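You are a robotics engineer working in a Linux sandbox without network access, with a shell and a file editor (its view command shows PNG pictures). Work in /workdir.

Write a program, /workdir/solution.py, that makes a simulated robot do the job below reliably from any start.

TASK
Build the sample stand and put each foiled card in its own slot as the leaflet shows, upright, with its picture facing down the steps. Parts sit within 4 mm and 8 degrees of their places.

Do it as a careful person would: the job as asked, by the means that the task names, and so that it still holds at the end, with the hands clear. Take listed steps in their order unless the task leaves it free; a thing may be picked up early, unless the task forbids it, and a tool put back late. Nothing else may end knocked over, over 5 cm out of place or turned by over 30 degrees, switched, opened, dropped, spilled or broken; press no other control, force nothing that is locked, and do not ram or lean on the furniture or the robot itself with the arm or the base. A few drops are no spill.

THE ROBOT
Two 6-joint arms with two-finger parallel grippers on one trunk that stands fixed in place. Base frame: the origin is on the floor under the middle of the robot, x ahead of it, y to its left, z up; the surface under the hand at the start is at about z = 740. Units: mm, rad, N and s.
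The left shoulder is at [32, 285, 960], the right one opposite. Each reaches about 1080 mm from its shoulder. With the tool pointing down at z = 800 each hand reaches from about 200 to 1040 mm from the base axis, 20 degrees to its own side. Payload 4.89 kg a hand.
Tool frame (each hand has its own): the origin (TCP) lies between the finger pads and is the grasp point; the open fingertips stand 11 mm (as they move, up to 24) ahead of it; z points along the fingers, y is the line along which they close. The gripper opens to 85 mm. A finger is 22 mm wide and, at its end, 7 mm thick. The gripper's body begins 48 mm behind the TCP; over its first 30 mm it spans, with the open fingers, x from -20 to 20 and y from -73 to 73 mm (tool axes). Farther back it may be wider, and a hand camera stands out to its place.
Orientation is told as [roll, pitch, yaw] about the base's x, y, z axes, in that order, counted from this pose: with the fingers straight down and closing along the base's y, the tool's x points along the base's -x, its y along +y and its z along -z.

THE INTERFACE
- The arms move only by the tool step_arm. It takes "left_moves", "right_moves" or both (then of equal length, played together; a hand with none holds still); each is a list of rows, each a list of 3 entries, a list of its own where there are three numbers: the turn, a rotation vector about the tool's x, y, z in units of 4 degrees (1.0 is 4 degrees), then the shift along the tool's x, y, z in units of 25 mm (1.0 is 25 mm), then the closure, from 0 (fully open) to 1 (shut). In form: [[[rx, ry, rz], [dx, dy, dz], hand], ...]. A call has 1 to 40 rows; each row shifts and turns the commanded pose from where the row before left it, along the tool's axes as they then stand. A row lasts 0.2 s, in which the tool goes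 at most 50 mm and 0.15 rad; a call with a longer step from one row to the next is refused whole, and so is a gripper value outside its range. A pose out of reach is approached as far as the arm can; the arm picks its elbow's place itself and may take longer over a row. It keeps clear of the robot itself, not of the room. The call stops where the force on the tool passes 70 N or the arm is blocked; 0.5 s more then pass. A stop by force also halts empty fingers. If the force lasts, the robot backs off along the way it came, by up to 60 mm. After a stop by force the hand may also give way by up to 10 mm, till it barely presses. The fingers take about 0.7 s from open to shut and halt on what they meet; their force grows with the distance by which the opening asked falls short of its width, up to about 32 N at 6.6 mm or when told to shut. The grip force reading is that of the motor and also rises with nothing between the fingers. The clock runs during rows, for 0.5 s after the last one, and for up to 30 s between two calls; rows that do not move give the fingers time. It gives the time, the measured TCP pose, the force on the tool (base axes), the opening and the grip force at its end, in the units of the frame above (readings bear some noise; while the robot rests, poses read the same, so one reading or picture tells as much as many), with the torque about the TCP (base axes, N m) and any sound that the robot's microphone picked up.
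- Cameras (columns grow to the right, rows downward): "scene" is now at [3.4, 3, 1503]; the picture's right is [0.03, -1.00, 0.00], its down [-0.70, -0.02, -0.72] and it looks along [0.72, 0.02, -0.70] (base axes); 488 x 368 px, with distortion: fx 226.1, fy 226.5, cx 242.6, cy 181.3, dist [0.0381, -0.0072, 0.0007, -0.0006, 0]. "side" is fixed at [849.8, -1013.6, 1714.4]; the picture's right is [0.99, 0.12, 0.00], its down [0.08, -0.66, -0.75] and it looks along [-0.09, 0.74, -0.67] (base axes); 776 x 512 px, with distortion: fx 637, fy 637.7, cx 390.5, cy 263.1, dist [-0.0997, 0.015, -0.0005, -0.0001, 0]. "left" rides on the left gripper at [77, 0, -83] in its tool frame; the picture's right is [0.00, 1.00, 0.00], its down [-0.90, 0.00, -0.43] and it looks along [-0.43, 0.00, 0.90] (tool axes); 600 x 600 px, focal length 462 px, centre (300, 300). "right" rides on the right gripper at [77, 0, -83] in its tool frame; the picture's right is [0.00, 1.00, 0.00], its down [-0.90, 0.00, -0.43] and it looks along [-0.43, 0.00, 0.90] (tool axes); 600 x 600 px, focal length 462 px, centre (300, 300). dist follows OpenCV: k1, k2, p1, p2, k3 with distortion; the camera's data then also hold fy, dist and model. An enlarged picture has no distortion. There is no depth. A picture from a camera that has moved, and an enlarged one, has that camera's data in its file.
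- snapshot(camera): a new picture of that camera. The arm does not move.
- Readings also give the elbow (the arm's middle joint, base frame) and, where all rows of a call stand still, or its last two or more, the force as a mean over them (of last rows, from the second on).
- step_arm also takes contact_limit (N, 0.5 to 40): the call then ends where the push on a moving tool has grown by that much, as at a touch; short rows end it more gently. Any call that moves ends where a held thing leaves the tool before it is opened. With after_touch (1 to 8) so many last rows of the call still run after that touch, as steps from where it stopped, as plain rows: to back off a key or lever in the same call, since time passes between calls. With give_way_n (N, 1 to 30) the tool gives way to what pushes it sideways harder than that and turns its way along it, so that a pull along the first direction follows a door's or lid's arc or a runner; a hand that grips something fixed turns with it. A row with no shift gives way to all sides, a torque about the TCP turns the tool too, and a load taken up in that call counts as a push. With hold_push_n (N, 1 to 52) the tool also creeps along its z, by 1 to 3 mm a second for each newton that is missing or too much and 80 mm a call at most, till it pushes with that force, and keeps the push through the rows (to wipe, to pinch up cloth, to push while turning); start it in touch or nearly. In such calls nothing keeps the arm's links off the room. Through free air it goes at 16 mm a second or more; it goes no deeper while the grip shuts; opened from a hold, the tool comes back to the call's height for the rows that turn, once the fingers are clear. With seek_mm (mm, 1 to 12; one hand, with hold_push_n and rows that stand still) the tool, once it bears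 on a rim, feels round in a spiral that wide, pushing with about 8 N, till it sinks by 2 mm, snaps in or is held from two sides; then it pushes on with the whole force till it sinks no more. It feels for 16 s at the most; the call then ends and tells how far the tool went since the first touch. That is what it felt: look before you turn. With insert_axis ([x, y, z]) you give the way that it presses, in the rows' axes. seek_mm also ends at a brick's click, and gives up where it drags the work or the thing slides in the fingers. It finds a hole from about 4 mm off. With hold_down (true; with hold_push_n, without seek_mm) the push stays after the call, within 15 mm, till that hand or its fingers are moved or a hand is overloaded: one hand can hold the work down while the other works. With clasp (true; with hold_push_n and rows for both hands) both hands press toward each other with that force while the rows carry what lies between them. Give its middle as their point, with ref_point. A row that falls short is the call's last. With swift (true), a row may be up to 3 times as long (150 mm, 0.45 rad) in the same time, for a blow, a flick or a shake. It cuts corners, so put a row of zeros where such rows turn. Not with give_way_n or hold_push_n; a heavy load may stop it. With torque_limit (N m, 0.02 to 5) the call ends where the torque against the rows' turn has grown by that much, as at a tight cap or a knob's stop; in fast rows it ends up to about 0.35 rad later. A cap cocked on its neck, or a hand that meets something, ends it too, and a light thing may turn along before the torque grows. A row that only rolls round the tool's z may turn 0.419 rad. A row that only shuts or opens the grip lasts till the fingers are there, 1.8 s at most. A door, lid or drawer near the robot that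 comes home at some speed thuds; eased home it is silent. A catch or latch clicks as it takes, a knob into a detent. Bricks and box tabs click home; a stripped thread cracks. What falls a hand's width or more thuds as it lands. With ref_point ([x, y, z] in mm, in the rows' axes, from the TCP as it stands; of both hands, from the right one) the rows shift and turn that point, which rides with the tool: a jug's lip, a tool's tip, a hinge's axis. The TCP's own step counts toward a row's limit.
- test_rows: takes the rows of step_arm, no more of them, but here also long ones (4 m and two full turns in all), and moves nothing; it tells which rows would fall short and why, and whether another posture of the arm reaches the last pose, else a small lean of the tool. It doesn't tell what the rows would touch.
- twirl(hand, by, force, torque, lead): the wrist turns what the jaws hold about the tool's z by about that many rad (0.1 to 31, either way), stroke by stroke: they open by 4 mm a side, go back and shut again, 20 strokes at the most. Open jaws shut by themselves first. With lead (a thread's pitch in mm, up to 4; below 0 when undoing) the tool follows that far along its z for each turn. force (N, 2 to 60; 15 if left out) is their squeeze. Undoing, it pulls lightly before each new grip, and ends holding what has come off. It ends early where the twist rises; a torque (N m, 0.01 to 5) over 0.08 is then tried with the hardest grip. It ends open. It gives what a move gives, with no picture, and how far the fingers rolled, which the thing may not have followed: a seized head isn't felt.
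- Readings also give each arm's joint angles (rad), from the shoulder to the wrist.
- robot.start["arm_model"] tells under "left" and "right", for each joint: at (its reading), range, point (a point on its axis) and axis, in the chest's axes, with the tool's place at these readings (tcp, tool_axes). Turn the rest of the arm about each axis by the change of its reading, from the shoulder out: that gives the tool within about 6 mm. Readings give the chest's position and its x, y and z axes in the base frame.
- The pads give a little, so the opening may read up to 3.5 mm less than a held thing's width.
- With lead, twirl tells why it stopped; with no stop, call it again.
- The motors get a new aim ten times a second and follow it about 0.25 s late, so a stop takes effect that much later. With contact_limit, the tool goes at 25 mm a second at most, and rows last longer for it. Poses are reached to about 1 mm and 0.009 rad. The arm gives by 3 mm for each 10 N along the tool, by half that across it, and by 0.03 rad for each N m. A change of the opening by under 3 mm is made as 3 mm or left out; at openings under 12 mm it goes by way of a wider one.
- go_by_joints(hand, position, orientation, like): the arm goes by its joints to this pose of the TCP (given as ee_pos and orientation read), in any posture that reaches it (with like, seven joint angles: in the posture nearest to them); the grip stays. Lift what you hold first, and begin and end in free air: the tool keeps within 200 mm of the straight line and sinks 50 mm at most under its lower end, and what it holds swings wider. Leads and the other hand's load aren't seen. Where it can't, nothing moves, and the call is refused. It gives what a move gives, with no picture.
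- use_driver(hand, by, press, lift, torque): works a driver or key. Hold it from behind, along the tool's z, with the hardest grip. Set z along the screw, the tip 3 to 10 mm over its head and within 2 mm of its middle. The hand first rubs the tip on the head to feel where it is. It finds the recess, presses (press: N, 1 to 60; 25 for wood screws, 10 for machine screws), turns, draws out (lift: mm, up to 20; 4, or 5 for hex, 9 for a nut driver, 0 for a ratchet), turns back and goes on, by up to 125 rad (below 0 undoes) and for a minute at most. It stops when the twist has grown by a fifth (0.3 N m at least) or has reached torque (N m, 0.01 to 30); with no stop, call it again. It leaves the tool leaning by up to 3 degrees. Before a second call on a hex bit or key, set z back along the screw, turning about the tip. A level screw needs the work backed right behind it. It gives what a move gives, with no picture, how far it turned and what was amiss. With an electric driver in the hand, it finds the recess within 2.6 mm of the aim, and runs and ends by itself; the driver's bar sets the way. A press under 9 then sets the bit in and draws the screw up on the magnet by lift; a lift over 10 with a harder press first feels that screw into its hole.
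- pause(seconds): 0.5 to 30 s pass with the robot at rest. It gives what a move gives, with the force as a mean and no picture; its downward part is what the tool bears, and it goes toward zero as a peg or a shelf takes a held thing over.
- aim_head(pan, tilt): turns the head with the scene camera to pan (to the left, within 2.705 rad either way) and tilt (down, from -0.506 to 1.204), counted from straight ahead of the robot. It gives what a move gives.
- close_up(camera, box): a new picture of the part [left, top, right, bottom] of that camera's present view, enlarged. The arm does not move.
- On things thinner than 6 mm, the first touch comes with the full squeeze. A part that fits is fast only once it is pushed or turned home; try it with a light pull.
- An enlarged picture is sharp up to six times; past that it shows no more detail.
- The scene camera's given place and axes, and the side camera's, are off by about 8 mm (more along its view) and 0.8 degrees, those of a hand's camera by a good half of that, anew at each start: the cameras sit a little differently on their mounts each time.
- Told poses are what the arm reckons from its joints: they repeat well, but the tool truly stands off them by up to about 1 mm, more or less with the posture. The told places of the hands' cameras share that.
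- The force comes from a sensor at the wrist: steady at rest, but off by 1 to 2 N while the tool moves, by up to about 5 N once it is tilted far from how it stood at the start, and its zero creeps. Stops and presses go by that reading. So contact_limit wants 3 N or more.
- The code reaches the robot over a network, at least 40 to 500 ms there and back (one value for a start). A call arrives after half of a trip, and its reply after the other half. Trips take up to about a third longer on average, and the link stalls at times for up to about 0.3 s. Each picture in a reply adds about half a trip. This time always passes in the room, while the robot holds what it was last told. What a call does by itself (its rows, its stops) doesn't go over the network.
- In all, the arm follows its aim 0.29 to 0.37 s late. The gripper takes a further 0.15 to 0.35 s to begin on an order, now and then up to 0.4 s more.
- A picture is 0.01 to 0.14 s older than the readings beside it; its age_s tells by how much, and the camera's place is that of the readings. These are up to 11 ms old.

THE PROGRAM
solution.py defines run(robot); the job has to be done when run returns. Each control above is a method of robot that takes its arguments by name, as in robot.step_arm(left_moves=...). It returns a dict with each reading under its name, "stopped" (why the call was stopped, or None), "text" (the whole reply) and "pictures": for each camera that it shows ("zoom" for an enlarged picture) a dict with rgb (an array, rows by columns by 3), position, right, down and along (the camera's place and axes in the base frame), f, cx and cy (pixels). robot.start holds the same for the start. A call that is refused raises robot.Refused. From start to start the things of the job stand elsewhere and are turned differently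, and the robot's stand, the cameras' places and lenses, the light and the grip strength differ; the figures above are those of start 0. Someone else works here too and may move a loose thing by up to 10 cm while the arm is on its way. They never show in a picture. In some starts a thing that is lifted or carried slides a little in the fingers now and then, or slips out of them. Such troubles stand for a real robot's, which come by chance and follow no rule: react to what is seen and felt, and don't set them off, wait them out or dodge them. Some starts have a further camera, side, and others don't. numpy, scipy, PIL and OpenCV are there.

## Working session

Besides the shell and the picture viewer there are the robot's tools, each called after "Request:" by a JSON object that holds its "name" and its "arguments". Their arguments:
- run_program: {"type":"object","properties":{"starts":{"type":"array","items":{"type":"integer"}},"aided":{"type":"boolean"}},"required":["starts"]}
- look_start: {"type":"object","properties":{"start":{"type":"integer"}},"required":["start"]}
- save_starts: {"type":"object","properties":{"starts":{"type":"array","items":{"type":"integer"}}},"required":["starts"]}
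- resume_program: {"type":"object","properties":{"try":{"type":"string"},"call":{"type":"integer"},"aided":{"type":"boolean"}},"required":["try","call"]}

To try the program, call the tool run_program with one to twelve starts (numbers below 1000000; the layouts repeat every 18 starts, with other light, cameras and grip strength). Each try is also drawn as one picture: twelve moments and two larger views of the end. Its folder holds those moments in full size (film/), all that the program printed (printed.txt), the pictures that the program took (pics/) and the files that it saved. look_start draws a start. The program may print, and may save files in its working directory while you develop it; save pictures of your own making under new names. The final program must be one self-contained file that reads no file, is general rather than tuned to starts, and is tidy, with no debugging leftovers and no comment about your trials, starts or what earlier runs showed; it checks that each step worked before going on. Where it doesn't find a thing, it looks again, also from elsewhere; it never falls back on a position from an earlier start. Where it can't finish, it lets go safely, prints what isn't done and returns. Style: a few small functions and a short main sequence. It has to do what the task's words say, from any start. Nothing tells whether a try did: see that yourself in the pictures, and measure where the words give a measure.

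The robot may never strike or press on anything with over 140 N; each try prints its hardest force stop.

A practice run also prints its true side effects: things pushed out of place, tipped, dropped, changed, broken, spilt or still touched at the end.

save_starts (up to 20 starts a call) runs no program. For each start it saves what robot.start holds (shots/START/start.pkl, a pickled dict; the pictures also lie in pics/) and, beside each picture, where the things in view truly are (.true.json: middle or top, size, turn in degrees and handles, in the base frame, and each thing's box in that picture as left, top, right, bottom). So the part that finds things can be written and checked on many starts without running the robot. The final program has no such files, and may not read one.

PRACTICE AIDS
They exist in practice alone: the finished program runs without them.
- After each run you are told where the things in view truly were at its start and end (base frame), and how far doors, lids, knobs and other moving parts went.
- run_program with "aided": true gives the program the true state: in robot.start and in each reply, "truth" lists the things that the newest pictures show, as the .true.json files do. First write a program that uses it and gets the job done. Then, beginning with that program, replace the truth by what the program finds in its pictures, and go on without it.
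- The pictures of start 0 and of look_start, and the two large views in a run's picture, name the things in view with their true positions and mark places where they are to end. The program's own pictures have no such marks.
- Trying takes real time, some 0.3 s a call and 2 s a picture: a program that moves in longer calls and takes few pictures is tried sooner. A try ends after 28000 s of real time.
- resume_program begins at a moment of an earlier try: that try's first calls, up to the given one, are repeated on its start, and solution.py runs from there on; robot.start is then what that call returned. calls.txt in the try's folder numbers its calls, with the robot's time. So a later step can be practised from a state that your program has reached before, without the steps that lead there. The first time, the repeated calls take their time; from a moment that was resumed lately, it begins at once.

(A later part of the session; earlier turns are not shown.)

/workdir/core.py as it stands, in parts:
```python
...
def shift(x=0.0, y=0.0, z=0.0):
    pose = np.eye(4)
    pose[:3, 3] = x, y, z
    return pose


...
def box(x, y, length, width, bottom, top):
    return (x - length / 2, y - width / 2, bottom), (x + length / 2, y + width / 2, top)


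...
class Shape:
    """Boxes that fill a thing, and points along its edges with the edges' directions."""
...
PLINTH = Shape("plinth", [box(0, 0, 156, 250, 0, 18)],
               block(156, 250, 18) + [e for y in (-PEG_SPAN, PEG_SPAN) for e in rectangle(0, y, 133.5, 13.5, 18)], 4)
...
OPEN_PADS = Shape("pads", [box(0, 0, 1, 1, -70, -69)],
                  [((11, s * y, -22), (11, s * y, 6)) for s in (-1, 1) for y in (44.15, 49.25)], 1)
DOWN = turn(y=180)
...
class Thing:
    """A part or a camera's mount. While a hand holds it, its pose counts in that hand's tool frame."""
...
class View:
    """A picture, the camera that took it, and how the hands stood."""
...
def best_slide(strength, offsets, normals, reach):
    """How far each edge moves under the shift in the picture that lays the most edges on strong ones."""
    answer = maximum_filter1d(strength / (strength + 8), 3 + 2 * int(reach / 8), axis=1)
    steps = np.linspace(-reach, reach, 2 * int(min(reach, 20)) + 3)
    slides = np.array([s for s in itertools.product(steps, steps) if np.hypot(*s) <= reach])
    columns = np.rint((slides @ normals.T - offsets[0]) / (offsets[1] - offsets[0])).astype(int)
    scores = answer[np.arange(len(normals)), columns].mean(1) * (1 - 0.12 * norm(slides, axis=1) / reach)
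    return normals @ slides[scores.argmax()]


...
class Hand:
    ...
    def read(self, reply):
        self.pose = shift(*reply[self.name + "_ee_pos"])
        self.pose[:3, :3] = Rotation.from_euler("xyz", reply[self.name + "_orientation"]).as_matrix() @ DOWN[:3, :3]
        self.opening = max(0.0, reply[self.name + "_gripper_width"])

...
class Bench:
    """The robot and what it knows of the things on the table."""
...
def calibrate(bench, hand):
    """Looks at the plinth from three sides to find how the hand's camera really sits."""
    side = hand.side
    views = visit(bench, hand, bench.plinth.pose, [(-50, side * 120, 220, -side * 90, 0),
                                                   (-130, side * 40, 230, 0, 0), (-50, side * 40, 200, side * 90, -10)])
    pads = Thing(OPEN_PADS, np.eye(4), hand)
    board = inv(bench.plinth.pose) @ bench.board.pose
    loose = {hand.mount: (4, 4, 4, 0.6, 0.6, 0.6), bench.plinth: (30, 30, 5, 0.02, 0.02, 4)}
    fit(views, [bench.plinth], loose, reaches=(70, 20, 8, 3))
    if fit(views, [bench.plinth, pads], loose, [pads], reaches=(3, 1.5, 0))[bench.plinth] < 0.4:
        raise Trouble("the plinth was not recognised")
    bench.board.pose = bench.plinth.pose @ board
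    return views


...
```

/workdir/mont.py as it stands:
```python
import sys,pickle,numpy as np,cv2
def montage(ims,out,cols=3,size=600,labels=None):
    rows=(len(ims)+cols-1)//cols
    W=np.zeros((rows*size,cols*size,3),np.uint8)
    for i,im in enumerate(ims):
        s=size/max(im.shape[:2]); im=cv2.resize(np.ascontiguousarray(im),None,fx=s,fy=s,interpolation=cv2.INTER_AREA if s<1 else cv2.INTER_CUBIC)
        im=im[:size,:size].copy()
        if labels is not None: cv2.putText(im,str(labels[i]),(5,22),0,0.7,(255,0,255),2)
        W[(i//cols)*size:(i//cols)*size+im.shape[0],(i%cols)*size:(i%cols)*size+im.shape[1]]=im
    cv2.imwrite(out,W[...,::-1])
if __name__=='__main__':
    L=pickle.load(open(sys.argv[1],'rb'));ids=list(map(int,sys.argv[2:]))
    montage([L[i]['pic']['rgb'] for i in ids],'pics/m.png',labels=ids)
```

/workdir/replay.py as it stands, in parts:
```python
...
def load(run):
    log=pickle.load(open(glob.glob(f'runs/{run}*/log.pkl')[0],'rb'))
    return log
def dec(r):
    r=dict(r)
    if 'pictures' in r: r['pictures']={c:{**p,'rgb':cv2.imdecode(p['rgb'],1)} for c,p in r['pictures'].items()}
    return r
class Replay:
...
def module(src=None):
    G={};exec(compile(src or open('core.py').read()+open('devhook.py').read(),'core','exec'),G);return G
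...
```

```bash
cd /workdir && python3 - <<'EOF'
import json,glob,pickle
for i in list(range(18))+list(range(1000,1008)):
    th={}
    for f in glob.glob(f'shots/{i}/pics/*.true.json'):
        for t in json.load(open(f))['things']: th[(t['name'],tuple(t['centre']))]=t
    s=pickle.load(open(f'shots/{i}/start.pkl','rb'))
    print(i,i%18,s['chest position'],'side' in s['pictures'],sorted({k[0].split()[-1] for k in th}-{'sample','cheek','rail'}),[k[1] for k in th if 'plinth' in k[0]],[(k[1],th[k]['yaw']) for k in sorted(th) if 'rail' in k[0]],sorted(k[1] for k in th if 'cheek' in k[0])[0])
EOF
```

```text
0 0 [0.0, -0.1, 960.0] True ['board', 'plinth'] [(813.0, -45.0, 761.0)] [((680.0, -39.0, 761.0), -86.0), ((803.0, 130.0, 761.0), 0.0), ((803.0, 240.0, 761.0), 0.0)] (720.0, 305.0, 798.0)
1 1 [0.0, 0.1, 960.2] True ['board', 'plinth'] [(813.0, 5.0, 761.0)] [((676.0, 45.0, 761.0), 80.0), ((803.0, 235.0, 761.0), 0.0), ((803.0, 290.0, 761.0), 0.0)] (720.0, 355.0, 798.0)
2 2 [0.0, -0.1, 960.0] True ['t-shirt'] [] [((804.0, 183.0, 761.0), -2.0), ((853.0, 130.0, 761.0), 0.0), ((853.0, 240.0, 761.0), 0.0)] (770.0, 305.0, 798.0)
3 3 [0.1, 0.0, 960.1] True ['board', 'plinth'] [(813.0, -45.0, 761.0)] [((657.0, 28.0, 761.0), -78.0), ((803.0, 185.0, 761.0), 0.0), ((803.0, 240.0, 761.0), 0.0)] (720.0, 305.0, 798.0)
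4 4 [0.1, 0.1, 960.2] True ['t-shirt'] [] [((803.0, 230.0, 761.0), 0.0), ((803.0, 285.0, 761.0), 0.0), ((803.0, 340.0, 761.0), 0.0)] (720.0, 405.0, 798.0)
5 5 [0.0, -0.0, 960.1] True ['t-shirt'] [] [((803.0, 130.0, 761.0), 0.0), ((803.0, 185.0, 761.0), 0.0), ((908.0, 264.0, 761.0), 174.0)] (720.0, 305.0, 798.0)
6 6 [0.0, 0.1, 960.0] True ['board', 'plinth'] [(813.0, -95.0, 761.0)] [((803.0, 80.0, 761.0), 0.0), ((803.0, 190.0, 761.0), 0.0), ((821.0, 139.0, 761.0), 177.0)] (720.0, 255.0, 798.0)
7 7 [-0.0, 0.0, 959.9] True ['plinth', 't-shirt'] [(813.0, -45.0, 761.0)] [((728.0, 185.0, 761.0), -11.0), ((803.0, 130.0, 761.0), 0.0), ((803.0, 240.0, 761.0), 0.0)] (720.0, 305.0, 798.0)
8 8 [0.0, 0.1, 960.0] True ['board', 'plinth'] [(813.0, -45.0, 761.0)] [((667.0, -76.0, 761.0), -70.0), ((811.0, 201.0, 761.0), 158.0), ((976.0, 140.0, 757.0), -84.0)] (720.0, 305.0, 798.0)
9 9 [0.3, -0.0, 960.2] True [] [] [((803.0, 130.0, 761.0), 0.0), ((803.0, 185.0, 761.0), 0.0), ((803.0, 240.0, 761.0), 0.0)] (720.0, 305.0, 798.0)
10 10 [0.1, -0.1, 960.0] True [] [] [((698.0, -84.0, 761.0), 105.0), ((853.0, 190.0, 761.0), 0.0), ((893.0, 117.0, 761.0), -167.0)] (770.0, 255.0, 798.0)
11 11 [0.0, -0.1, 960.0] True ['board', 'plinth'] [(813.0, 5.0, 761.0)] [((749.0, 196.0, 761.0), 17.0), ((803.0, 290.0, 761.0), 0.0), ((953.0, -37.0, 761.0), -94.0)] (720.0, 355.0, 798.0)
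12 12 [0.1, -0.0, 959.8] True [] [] [((768.0, 199.0, 761.0), 168.0), ((853.0, 80.0, 761.0), 0.0), ((853.0, 135.0, 761.0), 0.0)] (770.0, 255.0, 798.0)
13 13 [-0.1, -0.2, 959.9] True ['board', 'plinth'] [(863.0, -45.0, 761.0)] [((805.0, 257.0, 761.0), 173.0), ((853.0, 130.0, 761.0), 0.0), ((863.0, 176.0, 761.0), 179.0)] (770.0, 305.0, 798.0)
14 14 [0.1, -0.2, 960.0] True [] [] [((748.0, 81.0, 761.0), 93.0), ((853.0, 240.0, 761.0), 0.0), ((1007.0, -91.0, 761.0), 106.0)] (770.0, 305.0, 798.0)
15 15 [-0.1, 0.0, 960.1] True ['board', 'plinth'] [(813.0, -95.0, 761.0)] [((803.0, 80.0, 761.0), 0.0), ((803.0, 135.0, 761.0), 0.0), ((803.0, 190.0, 761.0), 0.0)] (720.0, 255.0, 798.0)
16 16 [0.0, 0.0, 960.2] True ['t-shirt'] [] [((803.0, 130.0, 761.0), 0.0), ((803.0, 185.0, 761.0), 0.0), ((803.0, 240.0, 761.0), 0.0)] (720.0, 305.0, 798.0)
17 17 [-0.0, -0.0, 959.9] True ['t-shirt'] [] [((742.0, 137.0, 761.0), -173.0), ((789.0, 228.0, 761.0), -1.0), ((803.0, 185.0, 761.0), 0.0)] (720.0, 305.0, 798.0)
1000 10 [0.1, -0.0, 960.0] True ['t-shirt'] [] [((698.0, -84.0, 761.0), 105.0), ((853.0, 190.0, 761.0), 0.0), ((893.0, 117.0, 761.0), -167.0)] (770.0, 255.0, 798.0)
1001 11 [-0.2, -0.2, 959.9] True ['board', 't-shirt'] [] [((749.0, 196.0, 761.0), 17.0), ((803.0, 290.0, 761.0), 0.0), ((953.0, -37.0, 761.0), -94.0)] (720.0, 355.0, 798.0)
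1002 12 [-0.1, 0.0, 959.9] True [] [] [((768.0, 199.0, 761.0), 168.0), ((853.0, 80.0, 761.0), 0.0), ((853.0, 135.0, 761.0), 0.0)] (770.0, 255.0, 798.0)
1003 13 [0.1, 0.1, 960.0] True ['plinth'] [(863.0, -45.0, 761.0)] [((805.0, 257.0, 761.0), 173.0), ((853.0, 130.0, 761.0), 0.0), ((863.0, 176.0, 761.0), 179.0)] (770.0, 305.0, 798.0)
1004 14 [-0.0, 0.2, 960.1] True ['board', 'plinth'] [(863.0, -45.0, 761.0)] [((748.0, 81.0, 761.0), 93.0), ((853.0, 240.0, 761.0), 0.0), ((1007.0, -91.0, 761.0), 106.0)] (770.0, 305.0, 798.0)
1005 15 [0.0, -0.1, 960.0] True ['plinth'] [(813.0, -95.0, 761.0)] [((803.0, 80.0, 761.0), 0.0), ((803.0, 135.0, 761.0), 0.0), ((803.0, 190.0, 761.0), 0.0)] (720.0, 255.0, 798.0)
1006 16 [-0.1, 0.0, 960.1] True ['t-shirt'] [] [((803.0, 130.0, 761.0), 0.0), ((803.0, 185.0, 761.0), 0.0), ((803.0, 240.0, 761.0), 0.0)] (720.0, 305.0, 798.0)
1007 17 [-0.0, 0.1, 959.8] True ['board', 'plinth'] [(813.0, -45.0, 761.0)] [((742.0, 137.0, 761.0), -173.0), ((789.0, 228.0, 761.0), -1.0), ((803.0, 185.0, 761.0), 0.0)] (720.0, 305.0, 798.0)
```

```bash
cd /workdir && cat > t4.py <<'EOF'
from replay import *
ims=[]
for run,n in (('004_start0',5),('004_start8',16),('004_start14',9)):
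    log=load(run);im=list(dec(log[n][2])['pictures'].values())[0]['rgb']
    ims+=[im[365:515,20:170],im[365:515,430:580]]
montage(ims,'pics/m.png',2,600)
EOF
python3 t4.py
```

```text
(no output)
```

View /workdir/pics/m.png

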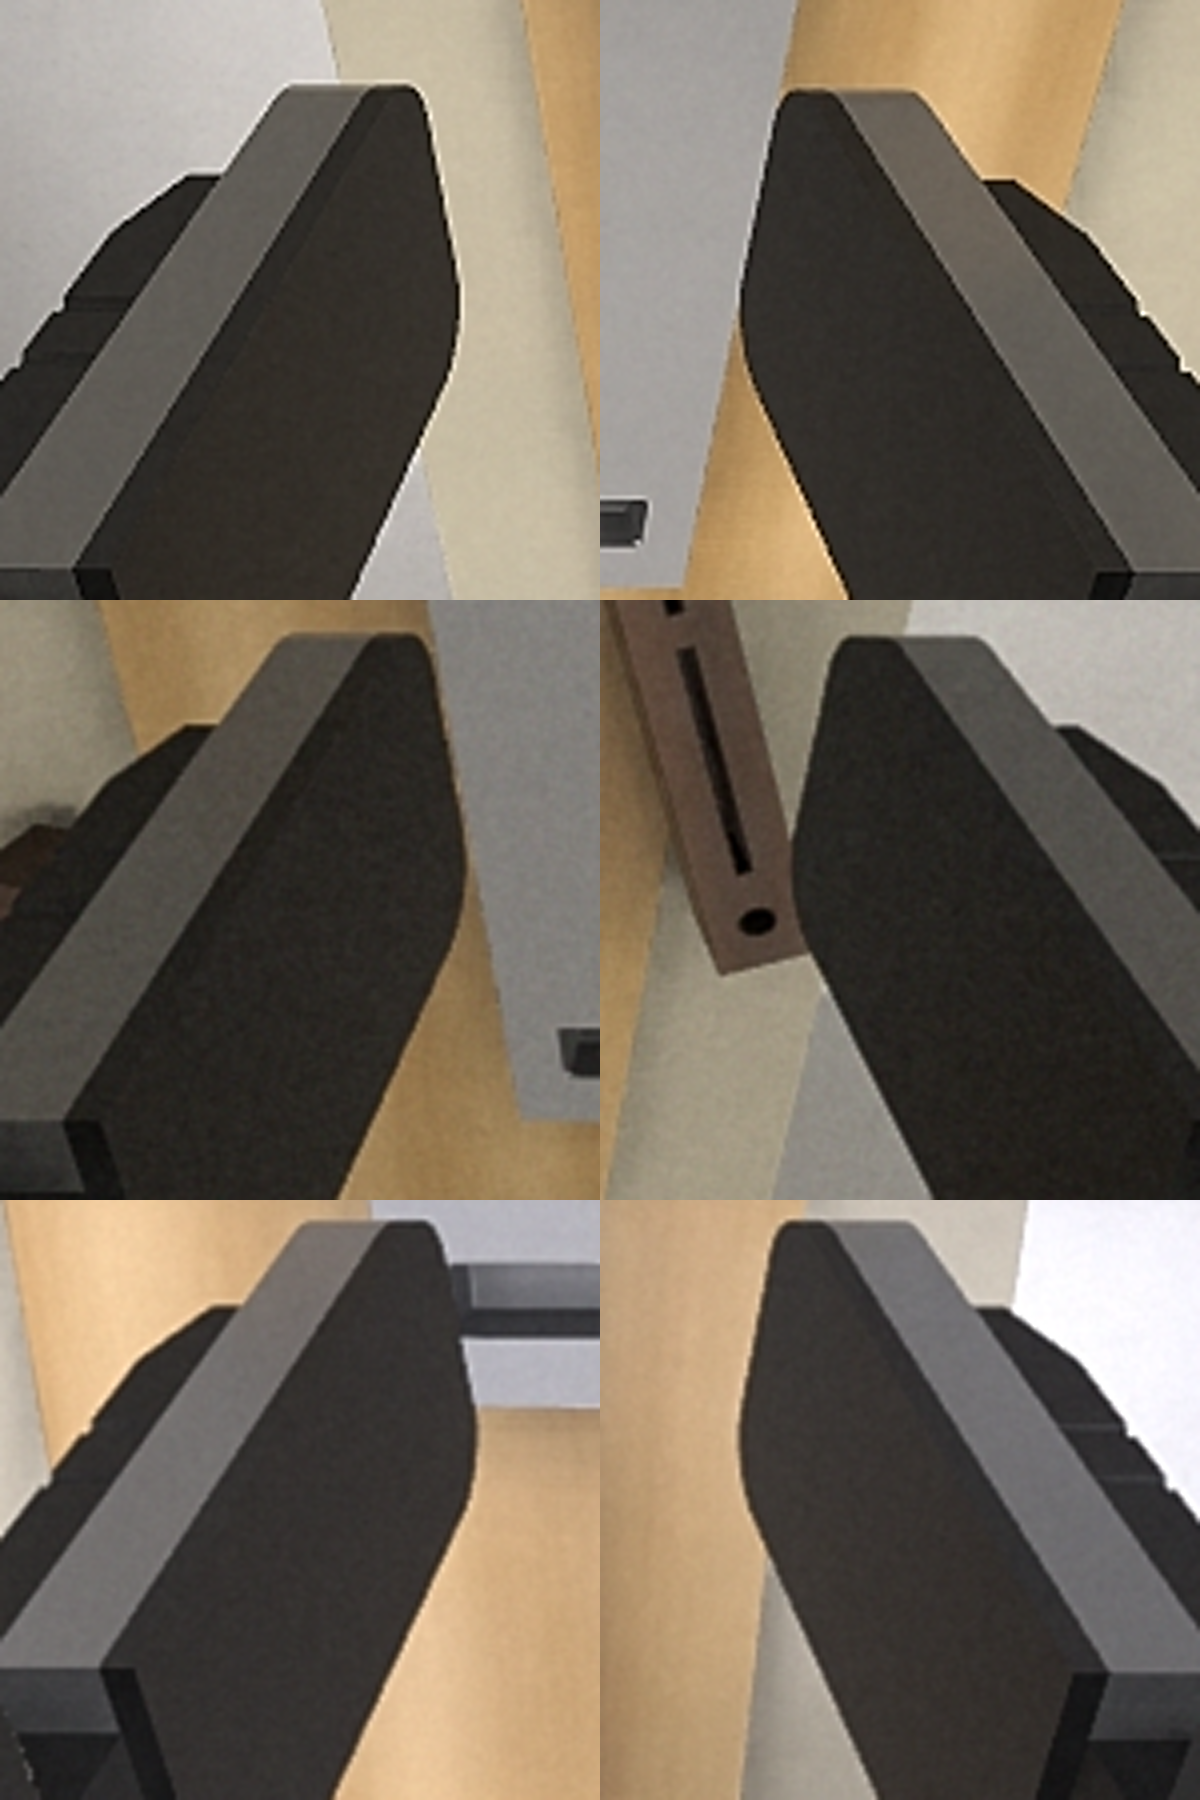

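```bash
cd /workdir && cat > t3.py <<'EOF'
from replay import *
import json
G=module();globals().update(G)
G['_cur'][0]=None
fit=G['_fit']
def padshape(edges):
    sh=Shape('pads',[box(0,0,1,1,-70,-69)],edges,.6);G['OPEN_PADS']=sh;return sh
for run,P in (('004_start0',(813,-45)),('004_start8',(813,-45)),('004_start14',(863,-45))):
    log=load(run)
    rb=Replay(log);b=Bench(rb)
    views={h:[] for h in b.hands}
    for n,(name,k,r) in enumerate(log):
        if name=='step_arm':
            for h in b.hands:h.read(r)
        if name=='snapshot':
            h=b.left if k['camera']=='left' else b.right
            views[h].append(View(dec(r)['pictures'][h.name],h.pose,h.mount,b.hands))
    for h in b.hands:
        pl=Thing(PLINTH,shift(*P,752))
        v=views[h][:3]
        sh=fit(v,[pl],{h.mount:(6,6,6,1,1,1),pl:(3,3,.01,.02,.02,1)},reaches=(15,6,3,1.5,0,0))
        out=[]
        for edges,d in (([((11, s * y, -22), (11, s * y, 6)) for s in (-1, 1) for y in (44.15, 49.25)],(3,3,.001)),
                        ([((11,s*44.5,9.5),(11,s*49,9.5)) for s in (-1,1)],(.001,.001,3)),
                        ([((11,s*44.5,-26.5),(11,s*49,-26.5)) for s in (-1,1)],(.001,.001,3)),
                        ([((-6,s*42.6,11),(6,s*42.6,11)) for s in (-1,1)],(.001,.5,3))):
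            pads=Thing(padshape(edges),shift(*out[0][:2]) if out else np.eye(4),h)
            s2=fit(v,[pads],{pads:d+(.01,.01,.01)},reaches=(2,1,0,0))
            out.append(np.r_[pads.pose[:3,3],s2[pads]])
        print(run,h.name,out[0],[o[2:].round(2).tolist() for o in out[1:]],pl.pose[:2,3]-P)
EOF
python3 t3.py
```

```text
004_start0 left [0.55 0.06 0.   0.99] [[-2.31, 0.56], [-1.56, 0.67], [-1.23, 1.0]] [0.12 0.05]
004_start0 right [0.56 0.89 0.   0.99] [[-2.95, 0.52], [-1.8, 0.64], [-1.59, 1.0]] [-0.28  0.54]
004_start8 left [ 0.45 -0.82 -0.    0.99] [[-2.22, 0.52], [0.0, 0.0], [-1.29, 1.0]] [0.29 0.16]
004_start8 right [0.26 0.14 0.   0.99] [[-3.44, 1.0], [-1.54, 0.8], [-1.53, 1.0]] [-0.19 -0.09]
004_start14 left [ 0.48 -0.88  0.    0.99] [[-1.99, 0.5], [-0.08, 0.5], [-0.69, 0.99]] [0.76 1.31]
004_start14 right [ 0.67  0.4  -0.    0.99] [[-2.73, 0.52], [-1.44, 0.58], [-1.2, 0.98]] [-0.17  0.13]
```

```bash
cd /workdir && python3 - <<'EOF'
s=open('core.py').read()
s=s.replace("""                  [((11, s * y, -22), (11, s * y, 6)) for s in (-1, 1) for y in (44.15, 49.25)], 1)""",
"""                  [((11.5, s * y, -22), (11.5, s * y, 4)) for s in (-1, 1) for y in (44.15, 49.25)]
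                  + [((-5.5, s * 42.6, 9.75), (6.5, s * 42.6, 9.75)) for s in (-1, 1)], 0.6)""")
open('core.py','w').write(s)
EOF
for r in 004_start0 004_start8 004_start14; do python3 replay.py $r | grep -v '^   #24 fit(9' | cut -c1-170; done
```

```text
   #3 fit(1 views) board 0.77 d=12.65 6.81 0.00 0.00 0.00 -0.56 | plinth 1.00 d=-8.41 1.19 -0.00 0.00 0.00 -0.38
   #9 fit(3 views) cam 0.00 d=0.31 1.50 -1.51 0.36 0.03 0.31 | plinth 0.94 d=3.65 -17.97 2.12 -0.00 0.00 -0.01
   #9 fit(3 views) cam 0.00 d=-0.81 -0.58 1.86 0.02 0.14 -0.45 | plinth 0.93 d=0.66 0.36 -2.03 -0.00 0.00 0.48
   #20 fit(3 views) cam 0.00 d=-0.65 1.55 3.48 0.02 -0.09 -0.35 | plinth 0.90 d=-0.96 0.05 -2.11 0.00 0.00 0.26
   #20 fit(3 views) cam 0.00 d=-0.69 0.59 -1.53 -0.01 0.09 0.31 | plinth 0.91 d=0.21 -0.41 1.69 0.00 0.00 -0.32
   #24 fit(10 views) board 0.87 d=1.22 -1.52 -0.17 0.02 -0.01 0.10
   #24 fit(2 views) card 0.93 d=-0.30 0.08 0.12 0.12 0.06 0.29 | 0.93 0.80 0.90 0.96 0.84 0.95 0.74 0.95 0.77 0.13
   #24 fit(1 views) cam 0.00 d=3.88 -2.25 5.21 -0.04 0.76 -0.48
   #24 fit(1 views) cam 0.00 d=2.07 0.18 -0.85 0.02 -0.12 -0.01
SURVEY mount left [-0.49  0.91  0.35] [ 0.38  0.17 -0.14]
SURVEY mount right [-1.33  2.14  1.95] [ 0.01  0.   -0.04]
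SURVEY head [ 5.94 -2.08  4.33] [-0.02  0.64 -0.5 ]
SURVEY board None [803.14 -24.79 739.51] [ 0.02  0.   -0.05]
SURVEY plinth None [813.03 -44.81 751.68] [-0.    0.01  0.03]
SURVEY card ('cream', 'flower') [ 751.94 -332.75  752.25] [ 0.46  0.17 89.46]
SURVEY card ('cream', 'star') [ 852.42 -332.89  751.56] [ 0.39  0.11 89.6 ]
SURVEY card ('black', 'flower') [ 752.9  -246.81  752.22] [-0.1  -0.02 90.26]
SURVEY card ('cream', 'wreath') [ 902.87 -247.    751.59] [ 0.15  0.21 90.55]
SURVEY card ('blue', 'wreath') [ 802.88 -246.72  752.38] [-0.05 -0.03 90.07]
SURVEY card ('black', 'wreath') [ 702.88 -247.01  751.55] [ 0.12  0.05 90.25]
SURVEY card ('blue', 'flower') [ 703.14 -333.22  751.47] [ 0.02 -0.03 90.06]
SURVEY card ('black', 'star') [ 802.69 -332.99  752.42] [ 0.11  0.08 89.86]
SURVEY card ('blue', 'star') [ 853.34 -246.73  751.4 ] [-0.19  0.01 90.08]
SURVEY cheek None [886.61 305.55 752.03] [ 0.15 -0.08  0.52]
SURVEY cheek None [720.16 305.76 752.53] [ 0.11 -0.05 -0.16]
SURVEY rail None [811.85 130.74 752.73] [  -0.26   -0.14 -179.88]
SURVEY rail None [822.55 240.64 753.24] [0.12 0.09 0.13]
SURVEY rail None [820.48 305.61 756.74] [6.74 0.08 0.02]
   #3 fit(1 views) board 0.77 d=12.18 -1.31 0.00 -0.00 -0.00 -0.29 | plinth 1.00 d=-8.16 3.05 0.00 -0.00 -0.00 -0.35
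   #9 fit(3 views) cam 0.00 d=2.63 -1.98 -0.03 0.49 0.56 -0.47 | plinth 0.91 d=5.35 2.17 1.44 -0.00 0.00 0.93
   #9 fit(3 views) cam 0.00 d=1.83 -0.40 1.39 0.01 -0.31 0.45 | plinth 0.91 d=-0.56 -0.61 -1.33 0.00 0.00 -0.52
   #20 fit(3 views) cam 0.00 d=-2.40 5.76 0.81 0.19 0.23 -0.25 | plinth 0.91 d=0.04 0.11 3.71 0.00 0.00 0.05
   #20 fit(3 views) cam 0.00 d=-0.40 0.38 0.04 0.07 0.07 -0.16 | plinth 0.92 d=-0.14 0.13 -0.13 -0.00 0.01 0.16
   #24 fit(10 views) board 0.64 d=2.15 -2.52 -3.44 -0.05 0.04 -0.28
   #24 fit(2 views) card 0.81 d=0.77 1.13 0.06 -0.07 0.15 -0.07 | 0.81 0.83 0.80 0.82 0.78 0.71 0.74 0.75 0.73 0.10
   #24 fit(1 views) cam 0.00 d=-0.54 -1.34 8.98 0.08 -0.05 -0.33
   #24 fit(1 views) cam 0.00 d=0.53 2.36 2.06 0.08 -0.03 -0.03
SURVEY mount left [ 4.47 -2.41  1.34] [ 0.5   0.25 -0.02]
SURVEY mount right [-2.8   6.15  0.85] [ 0.26  0.3  -0.41]
SURVEY head [ 0.01  1.01 11.05] [ 0.16 -0.08 -0.36]
SURVEY board None [802.81 -26.17 740.26] [-0.04  0.06  0.05]
SURVEY plinth None [812.54 -45.19 755.69] [0.   0.02 0.27]
SURVEY card ('blue', 'flower') [ 703.23 -333.42  752.56] [-0.61  0.17 89.93]
SURVEY card ('cream', 'star') [ 854.12 -333.07  752.69] [ 0.83 -0.19 89.83]
SURVEY card ('cream', 'flower') [ 751.71 -333.21  752.75] [ 1.16  0.16 89.68]
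SURVEY card ('black', 'star') [ 802.72 -333.34  752.73] [ 1.08 -0.01 90.03]
SURVEY card ('cream', 'wreath') [ 902.67 -247.23  752.36] [-0.25  0.25 90.2 ]
SURVEY card ('blue', 'wreath') [ 803.38 -246.81  752.59] [ 0.29  0.13 90.64]
SURVEY card ('black', 'wreath') [ 701.89 -247.49  752.59] [-0.02  0.2  89.98]
SURVEY card ('blue', 'star') [ 854.17 -246.57  752.58] [ 0.47  0.24 90.64]
SURVEY card ('black', 'flower') [ 752.58 -246.96  752.63] [ 0.18  0.19 90.34]
SURVEY cheek None [885.63 304.95 752.77] [0.32 0.04 0.43]
SURVEY cheek None [719.46 304.8  752.69] [0.29 0.   0.26]
SURVEY rail None [972.89 140.09 748.3 ] [-22.94   2.56 -83.56]
SURVEY rail None [802.58 203.93 752.56] [  0.21   0.17 -21.41]
SURVEY rail None [821.62 309.63 757.63] [22.77 -0.39 -0.08]
   #3 fit(1 views) board 0.63 d=4.58 8.45 0.00 0.00 -0.00 0.16 | plinth 0.90 d=-9.89 0.66 -0.00 0.00 0.00 0.31
   #9 fit(3 views) cam 0.00 d=-0.87 4.27 -3.74 -0.28 -0.29 -0.25 | plinth 0.94 d=-4.46 15.81 3.47 0.00 0.00 0.12
   #9 fit(3 views) cam 0.00 d=1.55 -0.72 2.46 0.04 -0.27 0.14 | plinth 0.94 d=-0.13 -0.36 -2.55 0.01 0.00 -0.18
   #20 fit(3 views) cam 0.00 d=-1.31 -3.51 -1.31 0.15 -0.09 -0.69 | plinth 0.88 d=-0.43 -1.13 -1.17 0.00 0.00 -0.12
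   #20 fit(3 views) cam 0.00 d=-0.40 0.35 -0.25 0.04 0.05 0.14 | plinth 0.88 d=0.11 -0.15 0.22 -0.00 0.00 -0.14
   #24 fit(10 views) board 0.77 d=7.42 6.44 -0.07 0.05 -0.02 0.10
   #24 fit(2 views) card 0.74 d=-0.48 -0.02 0.33 -0.08 -0.01 0.63 | 0.74 0.96 0.96 0.96 0.92 0.96 0.90 0.96 0.94 0.09
   #24 fit(1 views) cam 0.00 d=-2.57 -2.06 -18.22 -0.25 -0.64 0.32
   #24 fit(1 views) cam 0.00 d=0.67 0.47 -3.64 0.02 -0.06 -0.09
SURVEY mount left [ 0.67  3.55 -1.27] [-0.24 -0.56 -0.11]
SURVEY mount right [-1.7  -3.15 -1.56] [ 0.19 -0.04 -0.55]
SURVEY head [ -1.86  -1.6  -21.85] [-0.23 -0.7   0.24]
SURVEY board None [853.12 -24.89 739.9 ] [ 0.06 -0.   -0.07]
SURVEY plinth None [863.13 -45.19 751.96] [ 0.01  0.02 -0.01]
SURVEY card ('black', 'wreath') [ 752.88 -247.27  752.  ] [-0.09 -0.06 90.56]
SURVEY card ('cream', 'flower') [ 802.26 -333.43  752.35] [ 0.18  0.07 89.38]
SURVEY card ('cream', 'wreath') [ 952.27 -247.69  751.75] [-0.19  0.12 90.24]
SURVEY card ('cream', 'star') [ 902.57 -333.56  751.81] [ 0.36  0.06 89.68]
SURVEY card ('black', 'star') [ 852.36 -333.48  751.75] [ 0.31  0.   89.71]
SURVEY card ('blue', 'wreath') [ 852.35 -247.43  751.9 ] [ 0.26 -0.01 90.32]
SURVEY card ('black', 'flower') [ 802.11 -247.44  752.43] [ 0.32  0.04 90.18]
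SURVEY card ('blue', 'star') [ 902.65 -247.4   751.91] [ 0.26  0.   90.29]
SURVEY card ('blue', 'flower') [ 752.3  -333.35  752.55] [-0.01 -0.01 90.16]
SURVEY cheek None [769.79 306.28 752.74] [0.13 0.02 0.34]
SURVEY cheek None [937.16 306.94 752.12] [0.04 0.01 0.12]
SURVEY rail None [1008.33  -90.87  751.29] [  0.04  -0.28 -74.72]
SURVEY rail None [861.78 241.53 752.16] [0.04 0.12 0.21]
SURVEY rail None [747.2   90.25 753.55] [  0.04   0.34 -86.43]
```

```bash
cd /workdir && python3 - <<'EOF'
s=open('core.py').read()
s=s.replace("""    scores = answer[np.arange(len(normals)), columns].mean(1) * (1 - 0.12 * norm(slides, axis=1) / reach)
""","""    rarity = 1 / (15 + (abs(normals @ normals.T) > 0.85).sum(1))
    scores = answer[np.arange(len(normals)), columns] @ rarity * (1 - 0.12 * norm(slides, axis=1) / reach)
""")
s=s.replace("[pads], reaches=(3, 1.5, 0))","[pads], reaches=(8, 3, 1.5, 0))")
open('core.py','w').write(s)
EOF
cat > t5.py <<'EOF'
from replay import *
G=module();ims=[]
oc=G['carve']
def carve(views,known):
    c=oc(views,known)
    im=np.dstack([c[2:4].mean(0),c[4:7].mean(0),c[8:14].mean(0)])
    ims.append((im[::-1,::-1][40:300,60:400]*255).astype(np.uint8));return c
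G['carve']=carve
op=G['proposals']
def proposals(*a):
    for p in op(*a):
        print('proposal',a[1].name,G['_p'](p));yield p
G['proposals']=proposals
for run in sys.argv[1:]:
    rb=Replay(load(run));G['_cur'][0]=rb
    try:G['_run'](rb)
    except End:pass
montage(ims,'pics/m.png',2,900)
EOF
python3 t5.py 004_start0 004_start8 004_start14 | grep -v 'SURVEY card' | cut -c1-150
```

```text
   #3 fit(1 views) board 0.68 d=11.15 7.14 0.00 0.00 0.00 -0.12 | plinth 1.00 d=-8.41 1.19 -0.00 0.00 0.00 -0.38
   #9 fit(3 views) cam 0.00 d=0.31 1.50 -1.50 0.36 0.03 0.31 | plinth 0.94 d=3.65 -17.97 2.12 -0.00 0.00 -0.01
   #9 fit(3 views) cam 0.00 d=-0.81 -0.58 1.86 0.02 0.14 -0.45 | plinth 0.93 d=0.66 0.36 -2.02 -0.00 0.00 0.48
   #20 fit(3 views) cam 0.00 d=-0.65 1.55 3.48 0.02 -0.09 -0.35 | plinth 0.91 d=-0.96 0.05 -2.11 0.00 0.00 0.26
   #20 fit(3 views) cam 0.00 d=-0.69 0.59 -1.53 -0.01 0.09 0.31 | plinth 0.91 d=0.21 -0.41 1.69 0.00 0.00 -0.32
   #24 fit(10 views) board 0.87 d=2.71 -1.85 -0.17 0.02 -0.01 -0.34
   #24 fit(2 views) card 0.93 d=-0.30 0.08 0.12 0.12 0.06 0.29 | 0.93 0.80 0.90 0.96 0.84 0.95 0.74 0.95 0.78 0.13
   #24 fit(1 views) cam 0.00 d=3.88 -2.24 5.21 -0.04 0.76 -0.48
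proposal cheek [884.   304.   751.51] [0. 0. 4.]
   #24 fit(9 views) cheek 0.87 d=2.93 1.74 0.63 0.23 -0.02 -3.67
proposal cheek [720.   304.   751.51] [0. 0. 0.]
   #24 fit(9 views) cheek 0.93 d=0.16 1.76 1.02 0.11 -0.05 -0.16
proposal cheek [940.   308.   751.51] [   0.    0. -176.]
proposal rail [812.   128.   751.51] [  0.   0. 180.]
   #24 fit(9 views) rail 0.73 d=0.77 -2.73 1.24 -0.27 -0.14 0.12
proposal rail [824.   244.   751.51] [0. 0. 0.]
   #24 fit(9 views) rail 0.82 d=-5.83 -3.35 1.71 0.12 0.10 0.14
proposal rail [824.   308.   751.51] [0. 0. 0.]
   #24 fit(9 views) rail 0.55 d=-2.05 -3.68 0.80 -0.04 0.00 0.05
   #24 fit(9 views) rail 0.74 d=7.17 1.65 -16.75 1.81 -0.32 0.08
proposal rail [772.   308.   751.51] [  0.   0. 180.]
   #24 fit(1 views) cam 0.00 d=2.80 0.39 -0.97 0.03 -0.16 -0.02
SURVEY mount left [-0.49  0.91  0.35] [ 0.38  0.17 -0.14]
SURVEY mount right [-1.33  2.14  1.95] [ 0.01  0.   -0.04]
SURVEY head [ 6.67 -1.88  4.2 ] [-0.01  0.6  -0.5 ]
SURVEY board None [803.14 -24.79 739.51] [ 0.02  0.   -0.05]
SURVEY plinth None [813.03 -44.81 751.68] [-0.    0.01  0.03]
SURVEY cheek None [886.8  305.94 752.14] [ 0.23 -0.01  0.33]
SURVEY cheek None [720.16 305.76 752.53] [ 0.11 -0.05 -0.16]
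SURVEY rail None [811.23 130.73 752.75] [  -0.27   -0.14 -179.88]
SURVEY rail None [818.17 240.65 753.22] [0.12 0.1  0.14]
SURVEY rail None [831.17 315.28 742.33] [21.81 -0.32 -0.04]
   #3 fit(1 views) board 0.75 d=12.17 -3.63 0.00 0.00 -0.00 -0.28 | plinth 1.00 d=-8.16 3.05 0.00 -0.00 -0.00 -0.35
   #9 fit(3 views) cam 0.00 d=2.62 -1.97 -0.04 0.49 0.56 -0.48 | plinth 0.91 d=5.35 2.18 1.45 -0.00 0.00 0.94
   #9 fit(3 views) cam 0.00 d=1.85 -0.41 1.41 0.01 -0.31 0.46 | plinth 0.91 d=-0.57 -0.61 -1.34 0.00 0.00 -0.53
   #20 fit(3 views) cam 0.00 d=-2.40 5.76 0.81 0.19 0.23 -0.25 | plinth 0.91 d=0.04 0.11 3.71 0.00 0.00 0.05
   #20 fit(3 views) cam 0.00 d=0.03 -1.42 3.61 -0.00 -0.00 0.16 | plinth 0.91 d=0.24 0.15 -3.87 0.00 0.01 -0.16
   #24 fit(10 views) board 0.83 d=1.61 0.62 -0.30 0.01 0.02 -0.01
   #24 fit(2 views) card 0.92 d=0.20 0.28 0.62 -0.04 0.05 -0.24 | 0.92 0.94 0.94 0.96 0.85 0.79 0.84 0.95 0.89 0.14
   #24 fit(1 views) cam 0.00 d=-0.00 -1.16 11.45 0.01 -0.06 -0.22
proposal cheek [876.   304.   751.65] [0. 0. 0.]
   #24 fit(9 views) cheek 0.93 d=9.81 0.99 0.55 0.35 0.03 0.44
proposal cheek [724.   304.   751.65] [0. 0. 0.]
   #24 fit(9 views) cheek 0.94 d=-4.46 0.87 0.69 0.29 0.02 0.30
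proposal cheek [940.   308.   751.65] [   0.    0. -176.]
proposal rail [808.   204.   751.65] [  0.   0. -20.]
   #24 fit(9 views) rail 0.95 d=3.59 -2.12 0.84 0.22 0.12 -1.42
proposal rail [988. 140. 740.] [  0.   0. -88.]
   #24 fit(9 views) rail 0.48 d=-0.79 -4.72 0.49 -0.04 -0.12 1.06
   #24 fit(9 views) rail 0.43 d=-1.12 -7.14 4.38 -16.22 2.90 1.73
   #24 fit(9 views) rail 0.62 d=-0.87 -6.39 -5.21 -3.47 -0.43 -0.25
proposal rail [880.   176.   751.65] [  0.   0. 160.]
   #24 fit(9 views) rail 0.52 d=3.89 2.07 0.54 -0.04 -0.11 -1.30
   #24 fit(9 views) rail 0.41 d=-0.05 8.93 -2.86 2.16 -1.21 -0.28
   #24 fit(9 views) rail 0.62 d=0.37 3.63 -3.68 18.79 0.09 -1.50
proposal rail [828.   308.   751.65] [0. 0. 0.]
   #24 fit(9 views) rail 0.66 d=-4.53 -4.51 0.19 -0.00 0.01 0.07
   #24 fit(9 views) rail 0.46 d=-6.24 0.33 9.62 -2.82 0.38 0.09
   #24 fit(9 views) rail 0.54 d=-2.36 2.25 -4.37 13.50 0.35 0.25
proposal rail [756.   224.   751.65] [  0.   0. -20.]
   #24 fit(1 views) cam 0.00 d=-0.32 2.15 0.13 0.11 0.02 -0.03
SURVEY mount left [ 4.47 -2.41  1.34] [ 0.5   0.25 -0.02]
SURVEY mount right [-2.36  4.33  4.41] [ 0.19  0.23 -0.09]
SURVEY head [-0.31  0.98 11.58] [ 0.12 -0.05 -0.25]
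SURVEY board None [802.77 -25.28 739.65] [0.01 0.04 0.01]
SURVEY plinth None [812.92 -45.17 751.95] [ 0.    0.02 -0.05]
SURVEY cheek None [885.81 304.99 752.2 ] [0.35 0.03 0.44]
SURVEY cheek None [719.54 304.87 752.34] [0.29 0.02 0.3 ]
SURVEY rail None [810.64 200.78 752.49] [  0.22   0.12 -21.42]
SURVEY rail None [980.19 140.6  743.29] [-23.47  -0.49 -88.07]
SURVEY rail None [823.47 303.49 751.84] [-0.    0.01  0.07]
   #3 fit(1 views) board 0.63 d=4.58 8.45 0.00 0.00 -0.00 0.16 | plinth 0.90 d=-9.89 0.66 -0.00 0.00 0.00 0.31
   #9 fit(3 views) cam 0.00 d=-0.87 4.27 -3.74 -0.28 -0.29 -0.25 | plinth 0.94 d=-4.46 15.81 3.47 0.00 0.00 0.12
   #9 fit(3 views) cam 0.00 d=1.80 -0.82 2.68 0.04 -0.31 0.30 | plinth 0.94 d=-0.24 -0.53 -2.77 0.01 0.00 -0.35
   #20 fit(3 views) cam 0.00 d=-1.31 -3.52 -1.29 0.15 -0.09 -0.68 | plinth 0.88 d=-0.31 -0.97 -0.97 0.00 0.00 0.05
   #20 fit(3 views) cam 0.00 d=-0.40 0.36 -0.27 0.04 0.05 0.13 | plinth 0.88 d=0.11 -0.15 0.24 -0.00 0.00 -0.14
   #24 fit(10 views) board 0.82 d=7.41 6.42 -0.20 0.03 -0.02 0.10
   #24 fit(2 views) card 0.74 d=-0.46 0.00 0.37 -0.08 -0.01 0.62 | 0.74 0.96 0.96 0.96 0.92 0.97 0.90 0.96 0.94 0.08
   #24 fit(1 views) cam 0.00 d=-2.77 -1.89 -18.19 -0.24 -0.63 0.30
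proposal cheek [772.   304.   751.77] [0. 0. 4.]
   #24 fit(9 views) cheek 0.91 d=-1.80 2.47 0.68 0.14 -0.00 -3.84
proposal cheek [940.   304.   751.77] [0. 0. 4.]
   #24 fit(9 views) cheek 0.89 d=-2.40 2.69 0.12 0.06 0.01 -3.99
proposal cheek [1000.    312.    751.77] [   0.    0. -172.]
proposal rail [864.   244.   751.77] [0. 0. 0.]
   #24 fit(9 views) rail 0.81 d=-2.43 -2.71 0.43 0.02 0.09 0.05
proposal rail [1008.    -96.    751.77] [  0.   0. -72.]
   #24 fit(9 views) rail 0.78 d=-4.81 1.61 -0.12 0.03 -0.23 -2.59
proposal rail [916.   244.   751.77] [0. 0. 0.]
   #24 fit(9 views) rail 0.62 d=-2.12 -2.65 0.24 -0.01 0.10 0.02
   #24 fit(9 views) rail 0.56 d=0.85 -4.25 -3.90 -18.98 0.84 -0.15
   #24 fit(9 views) rail 0.68 d=1.78 -0.57 -6.23 20.00 0.13 0.08
proposal rail [812.   244.   751.77] [  0.   0. 180.]
   #24 fit(9 views) rail 0.56 d=-0.18 2.72 0.34 0.00 0.01 -0.05
   #24 fit(9 views) rail 0.42 d=1.91 0.68 -7.15 5.66 0.31 -0.05
   #24 fit(9 views) rail 0.32 d=3.17 1.61 1.99 10.48 2.08 0.95
proposal rail [992.   -44.   751.77] [  0.   0. 104.]
   #24 fit(9 views) rail 0.46 d=-2.36 -3.05 -0.31 0.00 -0.03 1.42
   #24 fit(9 views) rail 0.49 d=2.66 -4.41 -9.02 11.96 0.39 1.39
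   #24 fit(9 views) rail 0.34 d=1.73 -0.06 2.61 -8.36 0.64 0.39
proposal rail [828.   308.   751.77] [  0.   0. 180.]
   #24 fit(9 views) rail 0.67 d=5.23 2.66 -0.36 -0.02 0.05 -0.02
   #24 fit(9 views) rail 0.20 d=2.46 -2.80 -1.57 -7.21 -0.88 0.21
   #24 fit(9 views) rail 0.47 d=4.49 -0.23 1.42 6.76 -1.39 0.10
proposal rail [752.    76.   751.77] [ 0.  0. 96.]
   #24 fit(1 views) cam 0.00 d=0.14 -0.75 -3.70 -0.03 -0.04 -0.03
SURVEY mount left [ 0.92  3.45 -1.05] [-0.24 -0.6   0.05]
SURVEY mount right [-1.7  -3.15 -1.56] [ 0.19 -0.04 -0.55]
SURVEY head [ -2.58  -2.65 -21.89] [-0.28 -0.67  0.28]
SURVEY board None [853.11 -24.91 739.77] [ 0.04 -0.01 -0.06]
SURVEY plinth None [863.13 -45.19 751.96] [ 0.01  0.01 -0.01]
SURVEY cheek None [770.04 306.33 752.45] [0.14 0.   0.16]
SURVEY cheek None [937.42 306.51 751.89] [0.06 0.01 0.01]
SURVEY rail None [861.57 241.29 752.2 ] [0.02 0.09 0.05]
SURVEY rail None [1008.05  -90.93  751.65] [  0.03  -0.23 -74.59]
SURVEY rail None [822.77 305.34 751.42] [ -0.02   0.05 179.98]
```

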